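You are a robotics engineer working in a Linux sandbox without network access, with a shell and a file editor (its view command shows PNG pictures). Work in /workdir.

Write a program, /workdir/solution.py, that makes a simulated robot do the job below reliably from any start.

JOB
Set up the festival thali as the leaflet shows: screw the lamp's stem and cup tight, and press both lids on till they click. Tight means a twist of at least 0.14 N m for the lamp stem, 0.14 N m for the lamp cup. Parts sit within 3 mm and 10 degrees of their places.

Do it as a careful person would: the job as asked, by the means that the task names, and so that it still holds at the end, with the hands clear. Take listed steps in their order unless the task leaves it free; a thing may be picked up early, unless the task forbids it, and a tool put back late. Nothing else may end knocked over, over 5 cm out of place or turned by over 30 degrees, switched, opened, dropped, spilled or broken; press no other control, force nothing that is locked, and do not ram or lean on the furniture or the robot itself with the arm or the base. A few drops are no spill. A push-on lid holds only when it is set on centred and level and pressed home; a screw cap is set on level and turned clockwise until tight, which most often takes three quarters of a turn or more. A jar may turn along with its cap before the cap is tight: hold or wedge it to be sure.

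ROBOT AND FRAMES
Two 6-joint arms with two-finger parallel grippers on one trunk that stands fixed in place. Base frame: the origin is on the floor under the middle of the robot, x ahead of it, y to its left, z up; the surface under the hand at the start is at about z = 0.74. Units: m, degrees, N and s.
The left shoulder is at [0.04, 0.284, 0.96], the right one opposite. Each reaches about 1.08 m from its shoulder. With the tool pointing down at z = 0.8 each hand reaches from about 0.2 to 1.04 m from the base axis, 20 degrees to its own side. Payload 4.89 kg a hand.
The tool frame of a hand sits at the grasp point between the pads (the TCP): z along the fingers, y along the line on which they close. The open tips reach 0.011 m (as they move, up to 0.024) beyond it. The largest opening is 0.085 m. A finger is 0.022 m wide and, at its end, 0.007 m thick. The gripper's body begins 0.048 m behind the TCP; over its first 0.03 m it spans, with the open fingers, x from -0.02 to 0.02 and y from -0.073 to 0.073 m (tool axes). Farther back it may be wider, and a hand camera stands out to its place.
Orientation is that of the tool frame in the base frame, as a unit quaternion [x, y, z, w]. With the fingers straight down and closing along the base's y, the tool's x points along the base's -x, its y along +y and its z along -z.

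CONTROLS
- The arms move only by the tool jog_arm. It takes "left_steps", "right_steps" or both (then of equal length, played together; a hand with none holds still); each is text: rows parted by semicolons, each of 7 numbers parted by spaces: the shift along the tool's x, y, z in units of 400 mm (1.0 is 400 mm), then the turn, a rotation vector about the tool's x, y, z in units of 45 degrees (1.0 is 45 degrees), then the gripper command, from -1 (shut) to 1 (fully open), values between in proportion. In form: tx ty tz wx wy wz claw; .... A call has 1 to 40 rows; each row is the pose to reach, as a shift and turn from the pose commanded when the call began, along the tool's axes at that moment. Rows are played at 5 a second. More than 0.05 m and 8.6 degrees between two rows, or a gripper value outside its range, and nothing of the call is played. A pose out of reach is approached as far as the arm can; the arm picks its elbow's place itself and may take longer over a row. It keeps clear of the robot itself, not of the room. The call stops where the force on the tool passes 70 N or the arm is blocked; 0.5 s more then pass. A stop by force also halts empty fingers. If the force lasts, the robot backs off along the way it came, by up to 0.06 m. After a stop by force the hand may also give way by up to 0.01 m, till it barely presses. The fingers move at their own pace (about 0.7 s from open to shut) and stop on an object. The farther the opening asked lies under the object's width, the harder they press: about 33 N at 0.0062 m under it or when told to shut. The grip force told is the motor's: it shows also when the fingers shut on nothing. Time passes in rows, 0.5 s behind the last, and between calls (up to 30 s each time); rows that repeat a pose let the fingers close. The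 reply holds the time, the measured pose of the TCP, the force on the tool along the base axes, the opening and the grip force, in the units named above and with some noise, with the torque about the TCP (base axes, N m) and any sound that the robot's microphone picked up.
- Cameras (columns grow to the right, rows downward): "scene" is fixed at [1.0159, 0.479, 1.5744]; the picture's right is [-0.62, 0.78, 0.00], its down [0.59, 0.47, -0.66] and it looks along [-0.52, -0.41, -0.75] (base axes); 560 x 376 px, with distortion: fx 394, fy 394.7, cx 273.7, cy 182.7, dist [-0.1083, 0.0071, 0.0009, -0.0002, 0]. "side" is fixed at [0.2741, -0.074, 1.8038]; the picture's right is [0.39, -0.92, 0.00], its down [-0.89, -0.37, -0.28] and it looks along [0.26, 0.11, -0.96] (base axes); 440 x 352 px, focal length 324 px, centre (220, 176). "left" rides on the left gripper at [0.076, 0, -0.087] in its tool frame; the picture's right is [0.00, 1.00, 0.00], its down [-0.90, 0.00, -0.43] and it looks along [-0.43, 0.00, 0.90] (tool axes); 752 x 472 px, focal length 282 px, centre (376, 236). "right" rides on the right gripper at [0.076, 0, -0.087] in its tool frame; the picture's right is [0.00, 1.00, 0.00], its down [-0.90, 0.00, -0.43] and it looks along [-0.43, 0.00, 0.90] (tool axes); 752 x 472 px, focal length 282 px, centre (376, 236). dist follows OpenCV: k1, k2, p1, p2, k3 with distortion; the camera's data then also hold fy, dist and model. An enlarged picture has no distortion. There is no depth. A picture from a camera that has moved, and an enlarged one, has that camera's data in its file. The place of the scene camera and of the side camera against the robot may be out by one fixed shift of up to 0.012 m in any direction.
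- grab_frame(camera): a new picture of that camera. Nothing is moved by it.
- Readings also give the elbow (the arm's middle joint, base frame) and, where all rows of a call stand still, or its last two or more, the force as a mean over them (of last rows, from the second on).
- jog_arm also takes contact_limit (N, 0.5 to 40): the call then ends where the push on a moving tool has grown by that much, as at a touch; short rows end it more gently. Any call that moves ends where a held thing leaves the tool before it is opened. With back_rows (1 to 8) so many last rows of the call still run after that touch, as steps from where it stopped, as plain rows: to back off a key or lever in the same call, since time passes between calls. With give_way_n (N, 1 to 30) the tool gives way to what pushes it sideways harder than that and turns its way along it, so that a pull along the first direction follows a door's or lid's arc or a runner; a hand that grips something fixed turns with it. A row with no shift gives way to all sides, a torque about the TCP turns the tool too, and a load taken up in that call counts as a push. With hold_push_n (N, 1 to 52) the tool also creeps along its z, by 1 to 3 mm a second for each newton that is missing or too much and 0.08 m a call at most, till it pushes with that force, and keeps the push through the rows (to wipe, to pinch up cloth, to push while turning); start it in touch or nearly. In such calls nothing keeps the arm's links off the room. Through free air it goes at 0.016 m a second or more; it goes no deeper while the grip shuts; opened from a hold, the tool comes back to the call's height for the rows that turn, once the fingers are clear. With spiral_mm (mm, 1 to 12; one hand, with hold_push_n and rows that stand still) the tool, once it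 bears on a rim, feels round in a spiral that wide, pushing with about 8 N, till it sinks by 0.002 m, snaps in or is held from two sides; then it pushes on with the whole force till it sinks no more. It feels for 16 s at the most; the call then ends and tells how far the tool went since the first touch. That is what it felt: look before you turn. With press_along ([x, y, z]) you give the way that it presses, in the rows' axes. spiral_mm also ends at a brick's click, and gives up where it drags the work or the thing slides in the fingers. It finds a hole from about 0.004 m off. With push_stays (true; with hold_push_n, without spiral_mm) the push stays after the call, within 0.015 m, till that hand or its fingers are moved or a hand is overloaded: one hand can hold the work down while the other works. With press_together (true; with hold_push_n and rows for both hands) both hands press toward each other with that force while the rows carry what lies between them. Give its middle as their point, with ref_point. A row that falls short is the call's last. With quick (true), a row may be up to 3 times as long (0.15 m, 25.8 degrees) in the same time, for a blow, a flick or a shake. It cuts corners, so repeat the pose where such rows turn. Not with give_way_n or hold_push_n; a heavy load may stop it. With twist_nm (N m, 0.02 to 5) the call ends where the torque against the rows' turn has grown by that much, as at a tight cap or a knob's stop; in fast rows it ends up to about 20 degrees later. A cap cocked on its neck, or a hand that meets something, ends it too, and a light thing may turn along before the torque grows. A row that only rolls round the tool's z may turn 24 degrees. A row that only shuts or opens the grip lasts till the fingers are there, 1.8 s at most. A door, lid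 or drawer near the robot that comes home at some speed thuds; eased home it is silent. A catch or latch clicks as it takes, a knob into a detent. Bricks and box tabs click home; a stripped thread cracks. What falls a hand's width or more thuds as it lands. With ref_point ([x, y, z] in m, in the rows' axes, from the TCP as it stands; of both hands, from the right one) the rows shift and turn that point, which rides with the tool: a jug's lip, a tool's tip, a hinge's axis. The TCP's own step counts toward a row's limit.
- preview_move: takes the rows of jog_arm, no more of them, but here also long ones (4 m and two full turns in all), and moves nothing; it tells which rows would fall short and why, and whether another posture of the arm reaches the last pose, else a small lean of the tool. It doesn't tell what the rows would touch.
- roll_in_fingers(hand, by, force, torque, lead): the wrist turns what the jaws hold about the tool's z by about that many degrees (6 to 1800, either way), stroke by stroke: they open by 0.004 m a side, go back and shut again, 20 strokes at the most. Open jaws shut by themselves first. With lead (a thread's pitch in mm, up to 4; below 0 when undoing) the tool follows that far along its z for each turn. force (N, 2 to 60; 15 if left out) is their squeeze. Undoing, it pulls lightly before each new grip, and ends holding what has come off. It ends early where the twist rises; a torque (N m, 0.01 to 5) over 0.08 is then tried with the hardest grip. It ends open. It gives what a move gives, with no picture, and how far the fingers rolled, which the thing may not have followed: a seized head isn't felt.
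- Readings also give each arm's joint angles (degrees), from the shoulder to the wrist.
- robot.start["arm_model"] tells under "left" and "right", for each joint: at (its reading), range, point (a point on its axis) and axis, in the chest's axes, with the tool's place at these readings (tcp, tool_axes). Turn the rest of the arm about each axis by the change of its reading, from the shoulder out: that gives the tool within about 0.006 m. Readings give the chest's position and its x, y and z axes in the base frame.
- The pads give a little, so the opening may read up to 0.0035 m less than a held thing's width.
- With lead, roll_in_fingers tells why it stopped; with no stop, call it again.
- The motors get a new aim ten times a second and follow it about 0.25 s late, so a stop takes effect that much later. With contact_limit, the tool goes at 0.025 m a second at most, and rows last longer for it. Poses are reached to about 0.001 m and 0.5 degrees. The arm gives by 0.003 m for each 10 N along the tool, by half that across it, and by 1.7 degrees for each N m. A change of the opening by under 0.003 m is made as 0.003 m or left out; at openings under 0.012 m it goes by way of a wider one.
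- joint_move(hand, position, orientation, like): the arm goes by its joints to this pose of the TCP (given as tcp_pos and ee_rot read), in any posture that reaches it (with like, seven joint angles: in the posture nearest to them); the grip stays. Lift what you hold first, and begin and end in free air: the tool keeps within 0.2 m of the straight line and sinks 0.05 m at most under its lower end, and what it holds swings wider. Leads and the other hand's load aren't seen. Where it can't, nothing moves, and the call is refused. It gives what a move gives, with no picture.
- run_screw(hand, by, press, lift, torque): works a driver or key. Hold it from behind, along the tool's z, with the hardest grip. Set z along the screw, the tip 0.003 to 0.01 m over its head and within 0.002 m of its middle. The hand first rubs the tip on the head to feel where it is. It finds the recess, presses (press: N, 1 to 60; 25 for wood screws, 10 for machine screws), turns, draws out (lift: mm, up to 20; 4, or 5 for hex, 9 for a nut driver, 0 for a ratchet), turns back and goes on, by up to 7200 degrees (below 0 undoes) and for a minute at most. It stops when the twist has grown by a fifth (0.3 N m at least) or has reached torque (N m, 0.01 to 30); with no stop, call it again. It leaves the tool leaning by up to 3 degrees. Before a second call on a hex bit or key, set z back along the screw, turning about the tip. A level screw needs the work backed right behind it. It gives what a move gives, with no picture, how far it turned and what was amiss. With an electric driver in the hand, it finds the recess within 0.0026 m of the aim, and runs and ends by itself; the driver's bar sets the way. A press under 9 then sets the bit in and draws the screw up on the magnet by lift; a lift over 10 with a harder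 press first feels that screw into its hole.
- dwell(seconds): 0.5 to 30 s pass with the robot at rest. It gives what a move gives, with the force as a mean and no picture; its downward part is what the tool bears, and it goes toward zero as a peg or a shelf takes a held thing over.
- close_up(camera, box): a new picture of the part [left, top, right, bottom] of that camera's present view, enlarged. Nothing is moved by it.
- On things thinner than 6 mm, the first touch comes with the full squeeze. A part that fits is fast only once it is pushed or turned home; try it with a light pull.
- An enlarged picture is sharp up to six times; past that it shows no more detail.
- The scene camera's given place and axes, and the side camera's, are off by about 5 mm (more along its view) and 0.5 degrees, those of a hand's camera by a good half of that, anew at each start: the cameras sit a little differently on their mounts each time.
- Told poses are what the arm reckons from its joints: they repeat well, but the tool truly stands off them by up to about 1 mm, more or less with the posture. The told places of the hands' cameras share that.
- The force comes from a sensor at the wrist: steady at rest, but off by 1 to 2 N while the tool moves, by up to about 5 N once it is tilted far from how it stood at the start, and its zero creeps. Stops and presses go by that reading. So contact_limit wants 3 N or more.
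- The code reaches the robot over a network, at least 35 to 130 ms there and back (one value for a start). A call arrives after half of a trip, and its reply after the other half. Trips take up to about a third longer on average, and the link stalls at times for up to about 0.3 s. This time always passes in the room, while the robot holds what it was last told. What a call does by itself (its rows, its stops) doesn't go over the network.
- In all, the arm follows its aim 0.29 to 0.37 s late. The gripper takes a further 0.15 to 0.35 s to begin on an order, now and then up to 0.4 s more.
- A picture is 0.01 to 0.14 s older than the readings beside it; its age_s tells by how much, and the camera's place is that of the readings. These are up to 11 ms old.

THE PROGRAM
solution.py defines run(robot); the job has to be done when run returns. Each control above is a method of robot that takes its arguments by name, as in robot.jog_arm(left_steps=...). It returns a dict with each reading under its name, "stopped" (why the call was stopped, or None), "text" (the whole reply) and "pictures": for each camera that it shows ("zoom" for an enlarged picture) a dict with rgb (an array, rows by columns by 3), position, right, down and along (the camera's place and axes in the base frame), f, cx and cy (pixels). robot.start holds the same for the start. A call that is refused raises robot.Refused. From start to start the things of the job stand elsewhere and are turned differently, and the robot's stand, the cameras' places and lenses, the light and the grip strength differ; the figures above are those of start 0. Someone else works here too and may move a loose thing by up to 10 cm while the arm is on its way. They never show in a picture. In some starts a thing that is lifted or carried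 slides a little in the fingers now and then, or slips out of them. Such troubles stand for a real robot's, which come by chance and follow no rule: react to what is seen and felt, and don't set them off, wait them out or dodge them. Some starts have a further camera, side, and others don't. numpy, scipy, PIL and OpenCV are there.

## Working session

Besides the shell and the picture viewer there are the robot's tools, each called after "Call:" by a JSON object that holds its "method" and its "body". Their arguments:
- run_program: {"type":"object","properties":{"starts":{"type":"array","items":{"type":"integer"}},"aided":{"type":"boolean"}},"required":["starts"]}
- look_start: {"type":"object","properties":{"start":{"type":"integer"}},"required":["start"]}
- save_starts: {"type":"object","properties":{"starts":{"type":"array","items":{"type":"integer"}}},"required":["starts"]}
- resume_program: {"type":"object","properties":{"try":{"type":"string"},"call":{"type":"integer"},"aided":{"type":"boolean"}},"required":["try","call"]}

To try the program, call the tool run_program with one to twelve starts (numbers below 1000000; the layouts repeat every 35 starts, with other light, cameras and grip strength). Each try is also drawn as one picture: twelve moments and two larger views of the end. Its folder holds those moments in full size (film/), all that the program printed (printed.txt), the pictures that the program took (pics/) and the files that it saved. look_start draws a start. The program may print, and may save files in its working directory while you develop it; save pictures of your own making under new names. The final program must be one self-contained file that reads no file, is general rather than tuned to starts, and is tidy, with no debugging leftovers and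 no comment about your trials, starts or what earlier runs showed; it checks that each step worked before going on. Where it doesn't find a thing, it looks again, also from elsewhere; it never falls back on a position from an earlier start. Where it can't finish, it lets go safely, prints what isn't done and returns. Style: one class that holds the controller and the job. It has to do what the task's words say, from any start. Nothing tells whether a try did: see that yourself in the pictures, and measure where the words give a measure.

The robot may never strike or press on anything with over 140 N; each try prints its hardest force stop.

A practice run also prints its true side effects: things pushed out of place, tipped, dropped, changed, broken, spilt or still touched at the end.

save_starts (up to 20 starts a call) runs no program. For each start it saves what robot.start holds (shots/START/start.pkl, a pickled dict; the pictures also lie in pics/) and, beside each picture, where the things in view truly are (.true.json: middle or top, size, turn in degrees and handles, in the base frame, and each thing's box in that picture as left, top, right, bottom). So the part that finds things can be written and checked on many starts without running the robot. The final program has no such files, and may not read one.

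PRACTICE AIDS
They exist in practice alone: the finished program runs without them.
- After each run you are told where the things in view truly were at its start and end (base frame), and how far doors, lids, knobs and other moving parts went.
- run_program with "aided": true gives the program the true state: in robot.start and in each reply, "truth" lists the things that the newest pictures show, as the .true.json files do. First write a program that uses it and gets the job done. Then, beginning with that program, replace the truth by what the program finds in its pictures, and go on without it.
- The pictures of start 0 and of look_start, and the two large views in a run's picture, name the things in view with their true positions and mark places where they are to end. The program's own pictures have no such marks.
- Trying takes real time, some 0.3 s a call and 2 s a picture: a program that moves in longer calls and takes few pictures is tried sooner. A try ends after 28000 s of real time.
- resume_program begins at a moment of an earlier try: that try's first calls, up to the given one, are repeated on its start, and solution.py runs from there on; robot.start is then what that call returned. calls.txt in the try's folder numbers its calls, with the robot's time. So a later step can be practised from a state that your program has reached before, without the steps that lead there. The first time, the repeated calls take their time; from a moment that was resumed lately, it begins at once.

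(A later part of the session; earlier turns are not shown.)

```bash
cd /workdir && cat src/e_plan.py && cat dev/hooks.py
```

```text
@lru_cache(maxsize=None)
def hand_cloud(millimetres):
    """Points all over the hand at this opening."""
    cloud = []
    for low, high in hand_boxes(millimetres * MM):
        spacing = 0.006 if high[2] > -0.04 else 0.016
        grid = np.array(list(product(*(np.linspace(a, b, int((b - a) / spacing) + 2) for a, b in zip(low, high)))))
        cloud.append(grid[(np.isclose(grid, low) | np.isclose(grid, high)).any(axis=1)])
    return np.vstack(cloud)


def hand_points(*openings):
    return np.vstack([hand_cloud(round(opening / MM)) for opening in openings])


def grip_at(shape, tips, axes):
    """The grip whose fingertips close on this point, in the part's frame. It is firm if the pads bear
    well inside their edges and the rest of the fingers stays clear."""
    x, y, z = ((np.vstack([shape.wires[:, :3], shape.skin[:, :3]]) - tips) @ axes).T
    passed = (abs(x) < 0.011) & (z < 0)
    pads, core = passed & (z > -0.0375), (abs(x) < 0.008) & (z < -0.0025) & (z > -0.03)
    if not core.any():
        return SimpleNamespace(firm=False)
    width, middle = np.ptp(y[pads]), (y[pads].min() + y[pads].max()) / 2
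    reach = tip_reach(width)
    firm = np.ptp(y[passed]) - np.ptp(y[core]) < 0.0007 and z[abs(x) < 0.022].min() > -0.043 - reach
    return SimpleNamespace(tool=pose_of(tips + axes @ (0, middle, -reach), axes), width=width, firm=firm)


def facings(shape):
    """Turns of the hand about the part's axis that differ; the crown is held along a leaf."""
    return [turn(UP, angle) for angle in ((90, 270) if shape.leaves else (0,))]


@lru_cache(maxsize=None)
def mounting_grips(name):
    """The grips along the part's axis, with their costs."""
    shape, grips = shape_of(name), []
    for facing, higher in product(facings(shape), (0, 1.5)):
        grip = grip_at(shape, (JOB[name].tips + higher) * MM * UP, facing @ DOWN)
        grip.rest, grip.cost = None, 0.4 * higher
        grips.append(grip)
    return grips


@lru_cache(maxsize=None)
def shifting_grips(name):
    """All firm grips, with their costs and the attitude in which each can set the part down: upright
    if the hand can lean that far, else on its side."""
    shape, grips = shape_of(name), []
    tilts = ((0, 0), (10, 1.2), (20, 2.5), (side_tilt(shape), 6))
    for facing, lean in product(facings(shape), range(-160, 161, 10)):
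        axes = facing @ turn((0, 1, 0), lean) @ DOWN
        for height, depth, aside in product(np.arange(0.003, shape.height, 0.003), (3, 6, 9), (-4, 0, 4)):
            grip = grip_at(shape, height * UP + axes @ (aside * MM, 0, depth * MM), axes)
            for tilt, penalty in tilts if grip.firm else ():
                grip.rest = turn(axes[:, 1], -np.sign(lean) * tilt)
                hand = apply(grip.tool, hand_points(grip.width, grip.width + 0.012))
                clear = (hand @ grip.rest[2]).min() > (shape.cloud @ grip.rest[2]).min() + 0.003
                if clear and abs(abs(lean) - tilt) <= MOST_LEAN:
                    grip.cost = penalty + ((abs(lean) - tilt) / 50) ** 2 + 0.1 * (9 - depth) + 0.06 * abs(aside)
                    grip.cost += 25 * abs(height - shape.middle[2]) + 0.5 * (grip.width < 0.012)
                    grips.append(grip)
                    break
    return grips


def side_tilt(shape):
    """The tilt at which the part lies on its side: on the longest line that bridges its flank."""
    hull = cv2.convexHull(np.float32(shape.outline))[:, 0]
    bridges = [(length(step), abs(bearing(step))) for step in np.roll(hull, -1, axis=0) - hull if step[1] > 0]
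    return max(bridge for bridge in bridges if 60 < bridge[1] < 120)[1]


def spins(shape):
    """The turns about its axis that leave the part as it is."""
    return np.array([pose_of(axes=turn(UP, angle)) for angle in range(0, 360, 72 if shape.leaves else 15)])


def view_pose(mount, point, yaw, elevation, distance, above=5):
    """The tool pose whose camera sees the point from this side, so many degrees above its middle."""
    sight = turn(UP, yaw) @ turn((0, 1, 0), elevation) @ (1, 0, 0)
    pitch = angle_between(mount[:3, 2], UP) + elevation - above - 90
    axes = turn(UP, yaw) @ turn((0, 1, 0), pitch) @ DOWN
    return pose_of(point - distance * sight - axes @ mount[:3, 3], axes)


# ------------------------------------------------------------------------------------ the arms

SIDES = {"left": 1, "right": -1}
FULL_OPENING, MOST_LEAN, MOST_TWIST, LINK_RADIUS = 0.085, 62, 168, 0.062
BALL = unit(np.array([way for way in product((-1, 0, 1), repeat=3) if any(way)], float))


def tool_of(readings, hand):
    return pose_of(readings[f"{hand}_tcp_pos"], Rotation.from_quat(readings[f"{hand}_ee_rot"]).as_matrix())


def camera_of(picture):
    axes = np.column_stack([picture["right"], picture["down"], picture["along"]])
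    return pose_of(picture["position"], Rotation.from_matrix(axes).as_matrix())


def arm_of(start, hand):
    """The measures of an arm and the state that goes with it."""
    model, wide = start["arm_model"][hand], start["pictures"][hand]
    chest = pose_of(start["chest position"], np.transpose(start["chest axes"]))
    base, _, _, elbow, wrist, bend, _, tcp = apply(chest, [*model["point"], model["tcp"]])
    _, across, _, _, _, bend_axis, roll_axis = model["axis"] @ chest[:3, :3].T
    return SimpleNamespace(
        base=base, upper=length(np.cross(elbow - base, across)), fore=length(wrist - elbow),
        aside=(bend - base) @ across, link=abs((tcp - bend) @ bend_axis), hand=abs((tcp - bend) @ roll_axis),
        mount=inverse(tool_of(start, hand)) @ camera_of(wide), fault=np.eye(4), board_colour=None,
        f=wide["f"], size=np.array(wide["rgb"].shape[1::-1]), opening=FULL_OPENING)


def posture(arm, tool):
    """How the arm stands for a tool pose: whether it reaches it with ease, the twist of its last joint,
    and points all over its forearm and wrist."""
    roll = tool[:3, 3] - arm.hand * tool[:3, 2]
    out = max(length((roll - arm.base)[:2]), 0.2)
    across = heading(bearing(roll - arm.base) - np.degrees(np.arcsin(arm.aside / out)) + 90)
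    link = np.cross(tool[:3, 2], across)
    twist = np.degrees(np.arctan2(link @ tool[:3, 1], -link @ tool[:3, 0]))
    bend = roll - arm.link * unit(link)
    wrist = bend - arm.aside * across
    span = length(wrist - arm.base)
    cosine = np.clip((arm.upper ** 2 + span ** 2 - arm.fore ** 2) / (2 * arm.upper * span), -1, 1)
    way = unit(wrist - arm.base)
    elbow = arm.base + arm.upper * (cosine * way + np.sqrt(1 - cosine ** 2) * np.cross(way, across))
    middles = np.vstack([np.linspace(elbow, wrist, 8)[2:], np.linspace(wrist, bend, 3)[1:], roll])
    easy = out > 0.2 and 0.17 < span < arm.upper + arm.fore - 0.012 and length(link) > 0.4
    return SimpleNamespace(easy=easy and abs(twist) < MOST_TWIST + 3, twist=twist,
                           links=(middles[:, None] + LINK_RADIUS * BALL).reshape(-1, 3))


def reaches(arm, spot):
    """Whether the arm can work at a spot from straight above."""
    return posture(arm, pose_of(spot + 0.14 * UP, turn(UP, bearing(spot - arm.base)) @ DOWN)).easy


def way_between(arm, start, goal, pace, vias=()):
    """Poses up to the goal, at most a pace apart. The wrist takes the way round that its range allows."""
    lean = Rotation.from_matrix(swing(start[:3, 2], goal[:3, 2]))
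    roll = bearing((lean.as_matrix() @ start[:3, :3]).T @ goal[:3, 0])
    twist = posture(arm, goal).twist - posture(arm, start).twist
    roll = twist + nearest_zero(roll - twist, 360)
    corners = np.array([start[:3, 3], *vias, goal[:3, 3]])
    along = np.cumsum([0, *np.linalg.norm(np.diff(corners, axis=0), axis=1) + 1e-9])
    count = int(max(along[-1] / pace, (np.degrees(lean.magnitude()) + abs(roll)) / 7.5)) + 1
    shares = np.arange(1, count + 1)[:, None] / count
    places = np.hstack([np.interp(shares * along[-1], along, column) for column in corners.T])
    axes = (Rotation.from_rotvec(shares * lean.as_rotvec()).as_matrix() @ start[:3, :3]
            @ Rotation.from_rotvec(shares * roll * UP, degrees=True).as_matrix())
    return [pose_of(*pair) for pair in zip(places, axes)]


def overlap(arm, relief, tool, points):
    """By how much the tool would have to rise for its points and the arm to clear the relief."""
    stand = posture(arm, tool)
    points = np.vstack([apply(tool, points), stand.links])
    return float(np.max(relief(points) - points[:, 2])) if stand.easy else np.inf


def heights_needed(arm, relief, poses, points):
    """For each pose of a way, the height at which the tool clears the relief. An arm that begins in
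    an awkward posture may leave it."""
    for number, pose in enumerate(poses):
        height = pose[2, 3] + overlap(arm, relief, pose, points)
        yield height if height < CEILING or number > 2 else poses[0][2, 3] + 0.03


def stretches(poses):
    return np.linalg.norm(np.diff(np.array(poses)[:, :3, 3], axis=0), axis=1)


def at_least(pose, height):
    return shifted(pose, max(0, height - pose[2, 3]) * UP)


# ===================== DEV HOOKS =====================
import time as _time, pickle as _pickle, traceback as _tb, builtins as _bi
np.set_printoptions(precision=1,suppress=True,linewidth=200)
TN={'stem':'lamp stem','cup':'lamp cup','bowl':'sweet bowl','rice pot':'rice pot','powder pot':'powder pot','laddoo':'laddoo sweet','rice lid':'rice pot lid','powder lid':'powder pot lid','bell':'hand bell','urn':'copper urn','tea light':'tea light','crown':'leaf crown','coconut':'model coconut'}
D=SimpleNamespace(truth={},n=0,views=0,T=None,f=None,t0=0,maxcalls=1500,maxprints=8,prints=0)
class Abort(Exception): pass
def log(*a):
    if D.f is None: D.f=open('log.txt','w')
    _bi.print('%4d %4.0f %4.0f'%(D.n,D.T.readings['clock'] if D.T else 0,_time.process_time()-D.t0),*a,file=D.f,flush=True)
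def print(*a):
    log('PRINT',*a); _bi.print('[%d]'%D.n,*a); D.prints+=1
    if D.prints>D.maxprints: raise Abort('too many troubles')
class Spy:
    def __init__(s,r): s.r=r; s.start=r.start; s.Refused=r.Refused
    def __getattr__(s,k):
        f=getattr(s.r,k)
        def g(**kw):
            if D.n>D.maxcalls: raise Abort('too many calls')
            D.n+=1; o=f(**kw)
            for t in o.get('truth') or []: D.truth[t['name']]=t
            if k=='jog_arm':
                h=D.T.hand; opt={a:b for a,b in kw.items() if 'steps' not in a}; tail=o['text'].split('chest axes')[1].split('\n',1)[1:]
                if opt or o['stopped'] or tail: log('    jog',opt,np.array(o[h+'_tcp_pos'])*1e3,'F',o[h+'_wrist_force'],'w',o[h+'_gripper_width'],o[h+'_finger_force'],'|',(o['stopped'] or '')[:90],'|',tail[0][:200].replace('\n',' / ') if tail else '')
            return o
        return g
def _err(n,pose):
    t=D.truth.get(TN[n]); m=apply(pose,shape_of(n).middle)
    return '%s tilt %.0f'%(m*1e3,tilt_of(pose))+(' err %s true tilt %d'%((m-t['centre'])*1e3,t['tilt']) if t else '')
def _wrapf(name,show):
    f=globals()[name]
    def g(*a,**k):
        r=f(*a,**k); show(r,a,k); return r
    globals()[name]=g
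def _nm(sh): return [n for n in JOB if shape_of(n) is sh][0]
def _sight(tag):
    def show(r,a,k):
        n=_nm(a[1]); log('   ',tag,n,'v%d'%D.views,'e%.2f p%.2f ev%.2f'%(r.edges,r.paint,r.evidence),'sure' if r.sure else 'UNSURE',len(r.free),_err(n,r.pose))
    return show
_wrapf('recognise',_sight('rec')); _wrapf('follow',_sight('fol'))
_wrapf('fit_plate',lambda r,a,k:log('    plate',r[0][:3,3]*1e3,'yaw %.2f tilt %.2f s%.2f'%(bearing(r[0][:3,0]),tilt_of(r[0]),r[1])))
_wrapf('solve_mount',lambda r,a,k:log('    mount',r[0][:3,3]*1e3,Rotation.from_matrix(r[0][:3,:3]).as_rotvec(degrees=True).round(2).tolist(),r[1][:3,3]*1e3,'%.5f'%r[2],D.truth.get('thali plate',{}).get('centre')))
_wrapf('fit_outline',lambda r,a,k:log('    outline',r[0][:3,3]*1e3,'%.1f s%.2f'%(bearing(r[0][:3,0]),r[1]),[(D.truth[n]['centre'],D.truth[n]['yaw']) for n in('green project board','thali leaflet') if n in D.truth]))
def _wrapm(name,after=None,quiet=False):
    f=getattr(Thali,name)
    def g(s,*a,**k):
        if not quiet: log(name,s.hand,*[x for x in a if isinstance(x,(str,tuple))])
        r=f(s,*a,**k)
        if after: after(s,r,a)
        return r
    g.__name__=name; setattr(Thali,name,g)
for _n in 'install survey inspect confirm audit set_aside put_down_here seat press screw let_go_safely search_plate find_plate calibrate'.split(): _wrapm(_n)
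def _look(s,v,a):
    D.views+=1
    d=dict(vars(v)); d['rgb']=cv2.imencode('.jpg',np.uint8(v.rgb)[...,::-1],[1,97,cv2.IMWRITE_JPEG_SAMPLING_FACTOR,cv2.IMWRITE_JPEG_SAMPLING_FACTOR_444])[1]; d['inside']=None
    d.update(truth=dict(D.truth),call=D.n,hand=s.hand,plate=s.plate,board=s.board,easel=s.easel,loose=dict(s.loose),seated=dict(s.seated),load=s.load and (s.load.name,s.load.pose))
    with open('views.pkl','ab') as f: _pickle.dump(d,f)
_wrapm('look',_look,True)
_wrapm('plan_grip',lambda s,r,a:log('  grip',None if r is None else 'lean %.0f slope %.2f w %.1f open %.0f twist %.0f phi %.0f rest %s'%(angle_between(r[1][:3,2],-UP),r[1][2,1],r[0].width*1e3,r[2]*1e3,posture(s.arm,r[1]).twist,angle_between(r[0].tool[:3,2],-UP),None if r[0].rest is None else round(angle_between(r[0].rest[:,2],UP)))),True)
_wrapm('close',lambda s,r,a:log('  closed',s.read('gripper_width'),s.read('finger_force'),'for %.1f'%(a[1]*1e3)),True)
_wrapm('sight_load',lambda s,r,a:log('  held',s.load.pose[:3,3]*1e3,'lean %.1f bias %.1f'%(angle_between(s.load.pose[:3,2],-UP),s.load.bias*1e3)),True)
_wrapm('lower',lambda s,r,a:log('  lowered',(s.tool()-a[0])[:3,3]*1e3,r),True)
_wrapm('torque',lambda s,r,a:log('  torque %.3f twist %.0f'%(r,s.twist())),True)
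_wrapm('confirm',lambda s,r,a:log('  SEATED',a[0],(inverse(s.home(a[0]))@s.plate@s.seated[a[0]])[:3,3]*1e3,'tilt %.1f'%tilt_of(s.seated[a[0]])),True)
def _dump(s,r=None,a=None):
    with open('states.pkl','ab') as f: _pickle.dump((D.n,{k:v for k,v in vars(s).items() if k not in('robot','readings','troubles')}),f)
for _n in 'confirm prepare take_upright inspect locate'.split(): _wrapm(_n,_dump,True)
def run(robot):
    D.t0=_time.process_time(); spy=Spy(robot)
    if 'RESUME' in globals():
        real=spy.start; spy.start=_pickle.load(open('/workdir/shots/0/start.pkl','rb')); D.T=Thali(spy); D.T.readings=real
        with open('/workdir/runs/%s/states.pkl'%RESUME[0],'rb') as f:
            while True:
                try: n,s=_pickle.load(f)
                except EOFError: break
                if n<=RESUME[1]: vars(D.T).update(s)
        D.n=RESUME[1]
    else: D.T=Thali(spy)
    try: main(D.T)
    except Abort as e: log('ABORT',e); _bi.print('ABORT',e)
    except Exception: log(_tb.format_exc()); raise
    log('END')
def main(T): T.run()
```

```bash
cd /workdir && cat src/b_parts.py src/c_geom.py
```

```text
# ------------------------------------------------------------------------------------- the kit

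# Outlines of the turned parts from the foot up: radius and height in mm. A word names the paint
# of the stretches that follow it.
POT = "{0} 0,0 19,0 19.8,.9 19.8,26 brass 16.4,26 16.4,30.8 15.4,32.1 {1} 14.4,32.1 0,32.1"
LID = ("{0} 0,7 16.7,7 16.7,.9 17.8,0 19.9,0 19.9,8.8 10.7,13.2 brass 5.2,13.2 5.2,17 6.8,17.9 6.8,24.5 "
       "5.6,26 0,26")
OUTLINES = {
    "stem": "brass 0,9 3.3,9 3.3,0 18.9,0 18.9,8.1 7,15.8 7,22.2 13.9,26.1 13.9,38.3 7,42.2 7,48.3 "
            "11,52.2 2.8,52.2 2.8,60 0,60",
    "cup": "brass 0,9 3.2,9 3.2,0 11.9,0 14.4,3.2 22.9,9.1 23.8,12.1 23.8,18.3 23.5,19.1 20.5,19.1 "
           "19.6,17.9 19.6,13.1 0,13.1",
    "bowl": "steel 0,0 19.8,0 19.8,6.9 26.3,12.2 27.5,22.4 25.3,22.4 15.5,4.3 0,4.3",
    "rice pot": POT.format("green", "white"),
    "powder pot": POT.format("red", "powder"),
    "laddoo": "white 0,0 13.4,0 18.2,13 orange 17.1,13 17.7,18.6 17,23 15.2,27.2 12.5,30.8 8.8,33.6 "
              "4.6,35.4 0,36",
    "rice lid": LID.format("green"),
    "powder lid": LID.format("red"),
    "bell": "brass 0,0 19.8,0 19.8,5.3 15.3,13.9 13.4,27.7 5.8,34.9 4.9,40 4.9,60 7.5,62.9 7.5,69.5 "
            "2,75.8 0,75.8",
    "urn": "copper 0,0 19.6,0 19.6,7.9 23.4,12.4 25.9,17.1 red 28.1,21.6 copper 28.1,27.7 26.6,32.3 "
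           "24.4,37.3 20.7,42 15.9,45.8 15.9,53 19,57 19,57.7 13.3,57.7 12.5,48.1 0,48.1",
    "tea light": "steel 0,0 18.9,0 white 18.9,15.7 0,15.7",
    "crown": "leaf 0,0 9.9,0 11.7,1.2 11.7,8.3 17.7,8.3 17.7,19.6 12.8,19.6 11.3,18.4 11.3,12.6 0,12.6",
    "coconut": "brown 0,0 10.7,0 10.7,9.1 14.1,12.8 16.2,17.4 17.2,21.9 17.3,26.5 16.4,30.9 14.6,35.1 "
               "12,38.8 8.4,42.4 5.9,45.2 2,52.9 0,52.9",
}
# Up to this height in mm a part's edges are frilled and make poor guides.
FRILLS = {"laddoo": 13.5}
# A leaf of the crown in mm: radius and height of its root, its lean in degrees, its thickness, and
# its half widths along its length.
LEAF_ROOT, LEAF_LEAN, LEAF_THICKNESS = (17, 16), 22.8, 1.5
LEAF_WIDTHS = [(0, 3.4), (9, 7.5), (19.8, 5), (29.3, 0.2)]
# Each paint's hues, from glossy to matt, and their scatter. A hue is the pair log(red / green),
# log(blue / green), counted from the hue of the board. The second stands in for the first where
# it mirrors the plate; the last two are the background.
HUES = {
    "brass": ((0.22, -0.38), (0.46, -0.75), 0.11),
    "mirroring brass": ((0.62, -0.78), (0.88, -1.35), 0.15),
    "steel": ((0.10, 0.22), (0.18, 0.10), 0.035),
    "white": ((0.12, 0.12), (0.22, 0.04), 0.035),
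    "green": ((-0.12, -0.16), (-0.85, -0.45), 0.07),
    "leaf": ((-0.07, -0.12), (-0.55, -0.90), 0.055),
    "red": ((0.55, 0.06), (1.70, 0.22), 0.10),
    "powder": ((1.25, 0.02), (1.55, -0.05), 0.06),
    "orange": ((0.50, -0.60), (0.58, -1.25), 0.05),
    "copper": ((0.60, -0.30), (1.10, -0.95), 0.06),
    "brown": ((0.45, -0.06), (0.58, -0.32), 0.04),
    "board": ((-0.03, 0.01), (0.03, 0.0), 0.03),
    "wood": ((0.23, 0.03), (0.35, -0.09), 0.03),
}
PAINTS = list(HUES)

# The plate's frame lies in the middle of its floor, with the stud on the side of -x.
PLATE_RADIUS, PLATE_FLOOR, PLATE_RIM = 0.14, 0.005, 0.011
SEAT_CIRCLE, RING_RADII, RING_HEIGHT = 0.086, (0.0207, 0.0237), 0.005
PETAL = [(50, 0, 0), (46, 2.1, 0), (42, 3.9, 0), (38, 5.4, 0), (34, 6.6, 0)]
BOARD_SIZE = np.array([0.32, 0.8, 0.009])
EASEL_SIZE = np.array([0.193, 0.42, 0.265])


# ------------------------------------------------------------------------------------ geometry

def length(vector):
    return float(np.linalg.norm(vector))


def unit(vector):
    return vector / np.maximum(np.linalg.norm(vector, axis=-1, keepdims=True), 1e-12)


def angle_between(a, b):
    return float(np.degrees(np.arccos(np.clip(unit(a) @ unit(b), -1, 1))))


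def pose_of(place=(0, 0, 0), axes=np.eye(3)):
    pose = np.eye(4)
    pose[:3, :3], pose[:3, 3] = axes, place
    return pose


def turn(axis, degrees):
    """The rotation matrix about an axis."""
    return Rotation.from_rotvec(unit(np.asarray(axis, float)) * degrees, degrees=True).as_matrix()


def swing(a, b):
    """The least rotation that takes direction a to direction b."""
    axis = np.cross(a, b)
    if np.linalg.norm(axis) < 1e-9:
        axis = np.cross(a, (0.6, 0.64, 0.48))
    return turn(axis, angle_between(a, b))


def apply(pose, points):
    return np.asarray(points) @ pose[:3, :3].T + pose[:3, 3]


def inverse(pose):
    return pose_of(-pose[:3, 3] @ pose[:3, :3], pose[:3, :3].T)


def shifted(pose, by):
    return pose_of(pose[:3, 3] + by, pose[:3, :3])


def turned(pose, rotation, about):
    return pose_of(about + rotation @ (pose[:3, 3] - about), rotation @ pose[:3, :3])


def tilt_of(pose):
    return angle_between(pose[:3, 2], UP)


def heading(degrees):
    """Level unit vectors at these angles from x."""
    angle = np.radians(degrees)
    return np.stack([np.cos(angle), np.sin(angle), np.zeros_like(angle)], -1)


def nearest_zero(degrees, period):
    """The angle, less as many periods as bring it nearest to zero."""
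    return (degrees + period / 2) % period - period / 2


def bearing(vector):
    return float(np.degrees(np.arctan2(vector[1], vector[0])))


# -------------------------------------------------------------------------------------- shapes
#
# A shape has wires and a skin. A wire row is a point of an edge, its tangent, the normals of the
# two faces that meet there and how clearly the edge shows when both are in view. A skin row is a
# surface point, its normal, its area and the number of its paint.

def wire_rows(points, tangents, face_a, face_b, clarity):
    columns = np.broadcast_arrays(points, tangents, face_a, face_b)
    return np.hstack([*columns, np.full((len(points), 1), clarity)])


def polygon_wires(corners, face, spacing):
    rows = []
    for a, b in zip(corners, np.roll(corners, -1, axis=0)):
        count = max(1, round(np.linalg.norm(b - a) / spacing))
        along = (np.arange(count)[:, None] + 0.5) / count
        rows.append(wire_rows(a + along * (b - a), unit(b - a), face, face, 1.0))
    return np.vstack(rows)


def circle_wires(middle, radius, count):
    angles = np.arange(count) * 360 / count
    return wire_rows(middle + radius * heading(angles), heading(angles + 90), UP, UP, 1.0)


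def flat_shape(wires):
    """A shape that consists of lines alone."""
    return SimpleNamespace(wires=wires, outline=None, skin=None, leaves=[], middle=np.zeros(3))


def parse_outline(text):
    corners, paints = [], []
    for word in text.split():
        if word in PAINTS:
            paint = PAINTS.index(word)
        else:
            corners.append([float(value) * MM for value in word.split(",")])
            paints.append(paint)
    return np.array(corners), paints[:-1]


def turned_shape(outline, paints, spacing=0.0022):
    steps = np.diff(outline, axis=0)
    normals = unit(steps[:, ::-1] * (1, -1))
    wires, skin = [], []

    def ring(radius, gap):
        count = max(6, round(2 * np.pi * radius / gap))
        return (np.arange(count) + 0.5) * 360 / count

    def spun(pair, angles):
        return pair[0] * heading(angles) + pair[1] * UP

    for k in range(1, len(outline) - 1):
        angles = ring(outline[k, 0], spacing)
        bend = angle_between(normals[k - 1], normals[k])
        clarity = 1.0 if paints[k - 1] != paints[k] else 0.5 * (bend > 40)
        wires.append(wire_rows(spun(outline[k], angles), heading(angles + 90),
                               spun(normals[k - 1], angles), spun(normals[k], angles), clarity))
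    for start, step, normal, paint in zip(outline, steps, normals, paints):
        count = max(1, round(length(step) / 0.004))
        for point in start + (np.arange(count)[:, None] + 0.5) / count * step:
            angles = ring(point[0], 0.005)
            area = 2 * np.pi * point[0] * length(step) / count / len(angles)
            skin.append(np.hstack([spun(point, angles), spun(normal, angles),
                                   np.tile((area, paint), (len(angles), 1))]))
    radius, height = outline.max(axis=0)
    solid = np.zeros((round(height / GRAIN) + 9, round(radius / GRAIN) + 9), np.uint8)
    mirrored = np.vstack([outline, outline[::-1] * (-1, 1)])
    cv2.fillPoly(solid, [np.round((mirrored / GRAIN + (0, 4)) * 16).astype(np.int32)], 1, shift=4)
    return SimpleNamespace(outline=outline, normals=normals, wires=np.vstack(wires), skin=np.vstack(skin),
                           solid=cv2.erode(solid, np.ones((5, 5), np.uint8)) > 0, leaves=[],
                           radius=radius, height=height, middle=height / 2 * UP)


def add_leaves(shape):
    widths = np.array(LEAF_WIDTHS) * MM
    corners = np.array([(0, width, along) for along, width in [*widths, *widths[::-1] * (1, -1)]])
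    blade = np.array([(0, side * width, along) for side in (-0.6, 0, 0.6)
                      for along, width in (widths[1:] + widths[:-1]) / 2])
    root = pose_of(np.insert(LEAF_ROOT, 1, 0) * MM, turn((0, 1, 0), LEAF_LEAN))
    for angle in range(0, 360, 72):
        leaf = pose_of(axes=turn(UP, angle)) @ root
        outline, face = apply(leaf, corners), leaf[:3, 0]
        shape.leaves.append((outline, face))
        for side in (face, -face):
            wires = polygon_wires(outline + side * LEAF_THICKNESS * MM / 2, side, 0.0022)
            wires[:, 9:] = np.column_stack([np.cross(wires[:, 3:6], face), np.full(len(wires), 0.2)])
            rest = np.tile([*side, 3.2e-5, PAINTS.index("leaf")], (len(blade), 1))
            shape.wires = np.vstack([shape.wires, wires])
            shape.skin = np.vstack([shape.skin, np.hstack([apply(leaf, blade), rest])])
    shape.radius, _, shape.height = apply(root, corners).max(axis=0)
    shape.middle = shape.height / 2 * UP


GRAIN = 0.0002


@lru_cache(maxsize=None)
def shape_of(name):
    shape = turned_shape(*parse_outline(OUTLINES[name]))
    if name == "crown":
        add_leaves(shape)
    shape.frill = FRILLS.get(name, -1) * MM
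    shape.cloud = np.vstack([shape.wires[::2, :3], shape.skin[:, :3]])
    return shape


def hidden_by_shape(shape, points, eye):
    """Which points the shape hides from the eye; all is in the shape's own frame."""
    rays = unit(eye - points)
    nearest = np.maximum(np.sum((shape.middle - points) * rays, axis=1) - 0.04, 0)
    reach = np.geomspace(0.001, 0.07, 22)
    samples = points[:, None] + (nearest[:, None] + reach)[..., None] * rays[:, None]
    rows, columns = shape.solid.shape
    row = np.clip(samples[..., 2] / GRAIN + 4.5, 0, rows - 1).astype(int)
    column = np.minimum(np.hypot(samples[..., 0], samples[..., 1]) / GRAIN + 0.5, columns - 1).astype(int)
    hidden = shape.solid[row, column].any(axis=1)
    for corners, face in shape.leaves:
        slope = rays @ face
        distance = (corners[0] - points) @ face / np.where(abs(slope) < 1e-6, 1e-6, slope)
        inward = np.cross(face, np.roll(corners, -1, axis=0) - corners)
        sides = (points + distance[:, None] * rays) @ inward.T - np.sum(inward * corners, axis=1)
        hidden |= (distance > 0.003) & ((sides > 0).all(axis=1) | (sides < 0).all(axis=1))
    return hidden


def edges_seen(shape, eye):
    """Points, tangents and weights of the edges that show from the eye. Edges that cover each other
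    share their weight."""
    wires = shape.wires
    sight = eye - wires[:, :3]
    face_a, face_b = np.sum(sight * wires[:, 6:9], 1) > 0, np.sum(sight * wires[:, 9:12], 1) > 0
    rows = np.hstack([wires[:, :6], np.where(face_a != face_b, 1.0, face_a * wires[:, 12])[:, None]])
    if shape.outline is not None:
        flanks = [rows]
        for a, b, (out, up) in zip(shape.outline, shape.outline[1:], shape.normals):
            cosine = (a[0] - up * (eye[2] - a[1]) / out) / (np.hypot(*eye[:2]) + 1e-9) if out > 0.01 else 1
            count = round(np.hypot(*(b - a)) / 0.0018)
            if abs(cosine) < 1 and count:
                line = a + (np.arange(count)[:, None] + 0.5) / count * (b - a)
                for way in heading(bearing(eye) + np.degrees(np.arccos(cosine)) * np.array([-1, 1])):
                    basis = np.array([way, UP])
                    flanks.append(np.hstack([line @ basis, np.tile([*unit(b - a) @ basis, 1], (count, 1))]))
        rows = np.vstack(flanks)
    rows = rows[rows[:, 6] > 0]
    if shape.outline is not None:
        rows = rows[~hidden_by_shape(shape, rows[:, :3], eye)]
    rays = unit(eye - rows[:, :3])
    weights = rows[:, 6] * np.linalg.norm(np.cross(rows[:, 3:6], rays), axis=1)
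    if shape.outline is not None:
        apart = cdist(rays, rays, "sqeuclidean") * np.sum((eye - shape.middle) ** 2)
        weights /= np.maximum(1, np.exp(-apart / (2 * MM ** 2)) @ weights / 1.2)
        weights[rows[:, 2] < shape.frill] *= 0.3
    return rows[:, :3], rows[:, 3:6], weights


def skin_seen(shape, eye):
    """Points, paints and apparent areas of the shape's skin that show from the eye."""
    facing = np.sum(unit(eye - shape.skin[:, :3]) * shape.skin[:, 3:6], axis=1)
    front = np.flatnonzero(facing > 0.2)
    front = front[~hidden_by_shape(shape, shape.skin[front, :3], eye)]
    return shape.skin[front, :3], shape.skin[front, 7].astype(int), shape.skin[front, 6] * facing[front]


def ring_marks(place):
    """The top of a ring at this bearing on the plate."""
    middle = SEAT_CIRCLE * heading(place) + RING_HEIGHT * UP
    return flat_shape(np.vstack([circle_wires(middle, radius, 24) for radius in RING_RADII]))


@lru_cache(maxsize=None)
def plate_marks(rings=False):
    """The print on the plate's floor and, if asked, the tops of its rings."""
    wires = [circle_wires(0.12 * way, 0.0022, 6) for way in heading(np.arange(0, 360, 6))]
    wires.append(circle_wires(np.zeros(3), 0.01, 24))
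    petal = np.array(PETAL) * MM
    for angle, side in product(range(0, 360, 30), (-1, 1)):
        line = petal * (1, side, 1) @ turn(UP, angle).T
        wires.append(wire_rows((line[1:] + line[:-1]) / 2, unit(np.diff(line, axis=0)), UP, UP, 1.0))
    if rings:
        wires += [ring_marks(place).wires for place in range(-120, 121, 60)]
    return flat_shape(np.vstack(wires))


@lru_cache(maxsize=None)
def board_outline():
    corners = np.array([(-1, -1, 0), (1, -1, 0), (1, 1, 0), (-1, 1, 0)]) * BOARD_SIZE / 2
    return flat_shape(polygon_wires(corners, UP, 0.008))


@lru_cache(maxsize=None)
def easel_outline():
    """The leaflet, which is the front of a tent; the tent's frame lies in the middle of its foot."""
    corners = np.array([(-0.5, -0.5, 0), (-0.5, 0.5, 0), (0, 0.5, 1), (0, -0.5, 1)]) * EASEL_SIZE
    return flat_shape(polygon_wires(corners, np.array([-0.94, 0, 0.34]), 0.008))


@lru_cache(maxsize=None)
def easel_cloud():
    """The tent, made a little larger than it is."""
    x, y = np.meshgrid(np.linspace(-0.5, 0.5, 101), np.linspace(-0.5, 0.5, 111))
    return np.stack([x, y, 1 - 2 * abs(x)], -1).reshape(-1, 3) * (EASEL_SIZE + 0.012)


# ------------------------------------------------------------------------------------ the hand

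def tip_reach(opening):
    """How far the fingertips stand beyond the TCP."""
    return np.sqrt(0.05715 ** 2 - (opening / 2 - 0.0058) ** 2) - 0.0328


def hand_boxes(opening):
    """Low and high corners of boxes, in the tool frame, that enclose the hand. The pads come first."""
    half, tip = opening / 2 / MM, tip_reach(opening) / MM
    finger = [(11, half, half + 7, tip - 38, tip),
              (8, half + 7, half + 13, tip - 42, tip - 6.5),
              (17, half, half + 22, tip - 52, tip - 38),
              (17, half, min(half + 36, 73), tip - 68, tip - 45),
              (19, 0, max(half + 31, 65), -96, tip - 68)]
    boxes = [((-x, min(side * a, side * b), back), (x, max(side * a, side * b), front))
             for x, a, b, back, front in finger for side in (-1, 1)]
    boxes += [((-20, -half - 5, -80), (20, half + 5, -46)), ((-40, -42, -190), (40, 42, -76)),
              ((40, -24, -126), (102, 24, -78)), ((-58, -24, -131), (-32, 24, -78)),
              ((-50, -50, -310), (50, 50, -190))]
    return np.array(boxes) * MM


def hidden_by_hand(points, eye, opening):
    """Which points the fingers hide from the eye; all is in the tool frame."""
    boxes = hand_boxes(opening)[:11] + np.array([[-0.0006], [0.0006]])
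    rays = eye - points
    crossings = (boxes[None] - points[:, None, None]) / np.where(rays == 0, 1e-9, rays)[:, None, None]
    enter, leave = crossings.min(axis=2).max(axis=2), crossings.max(axis=2).min(axis=2)
    return ((enter < leave) & (leave > 0) & (enter < 1)).any(axis=1)
```

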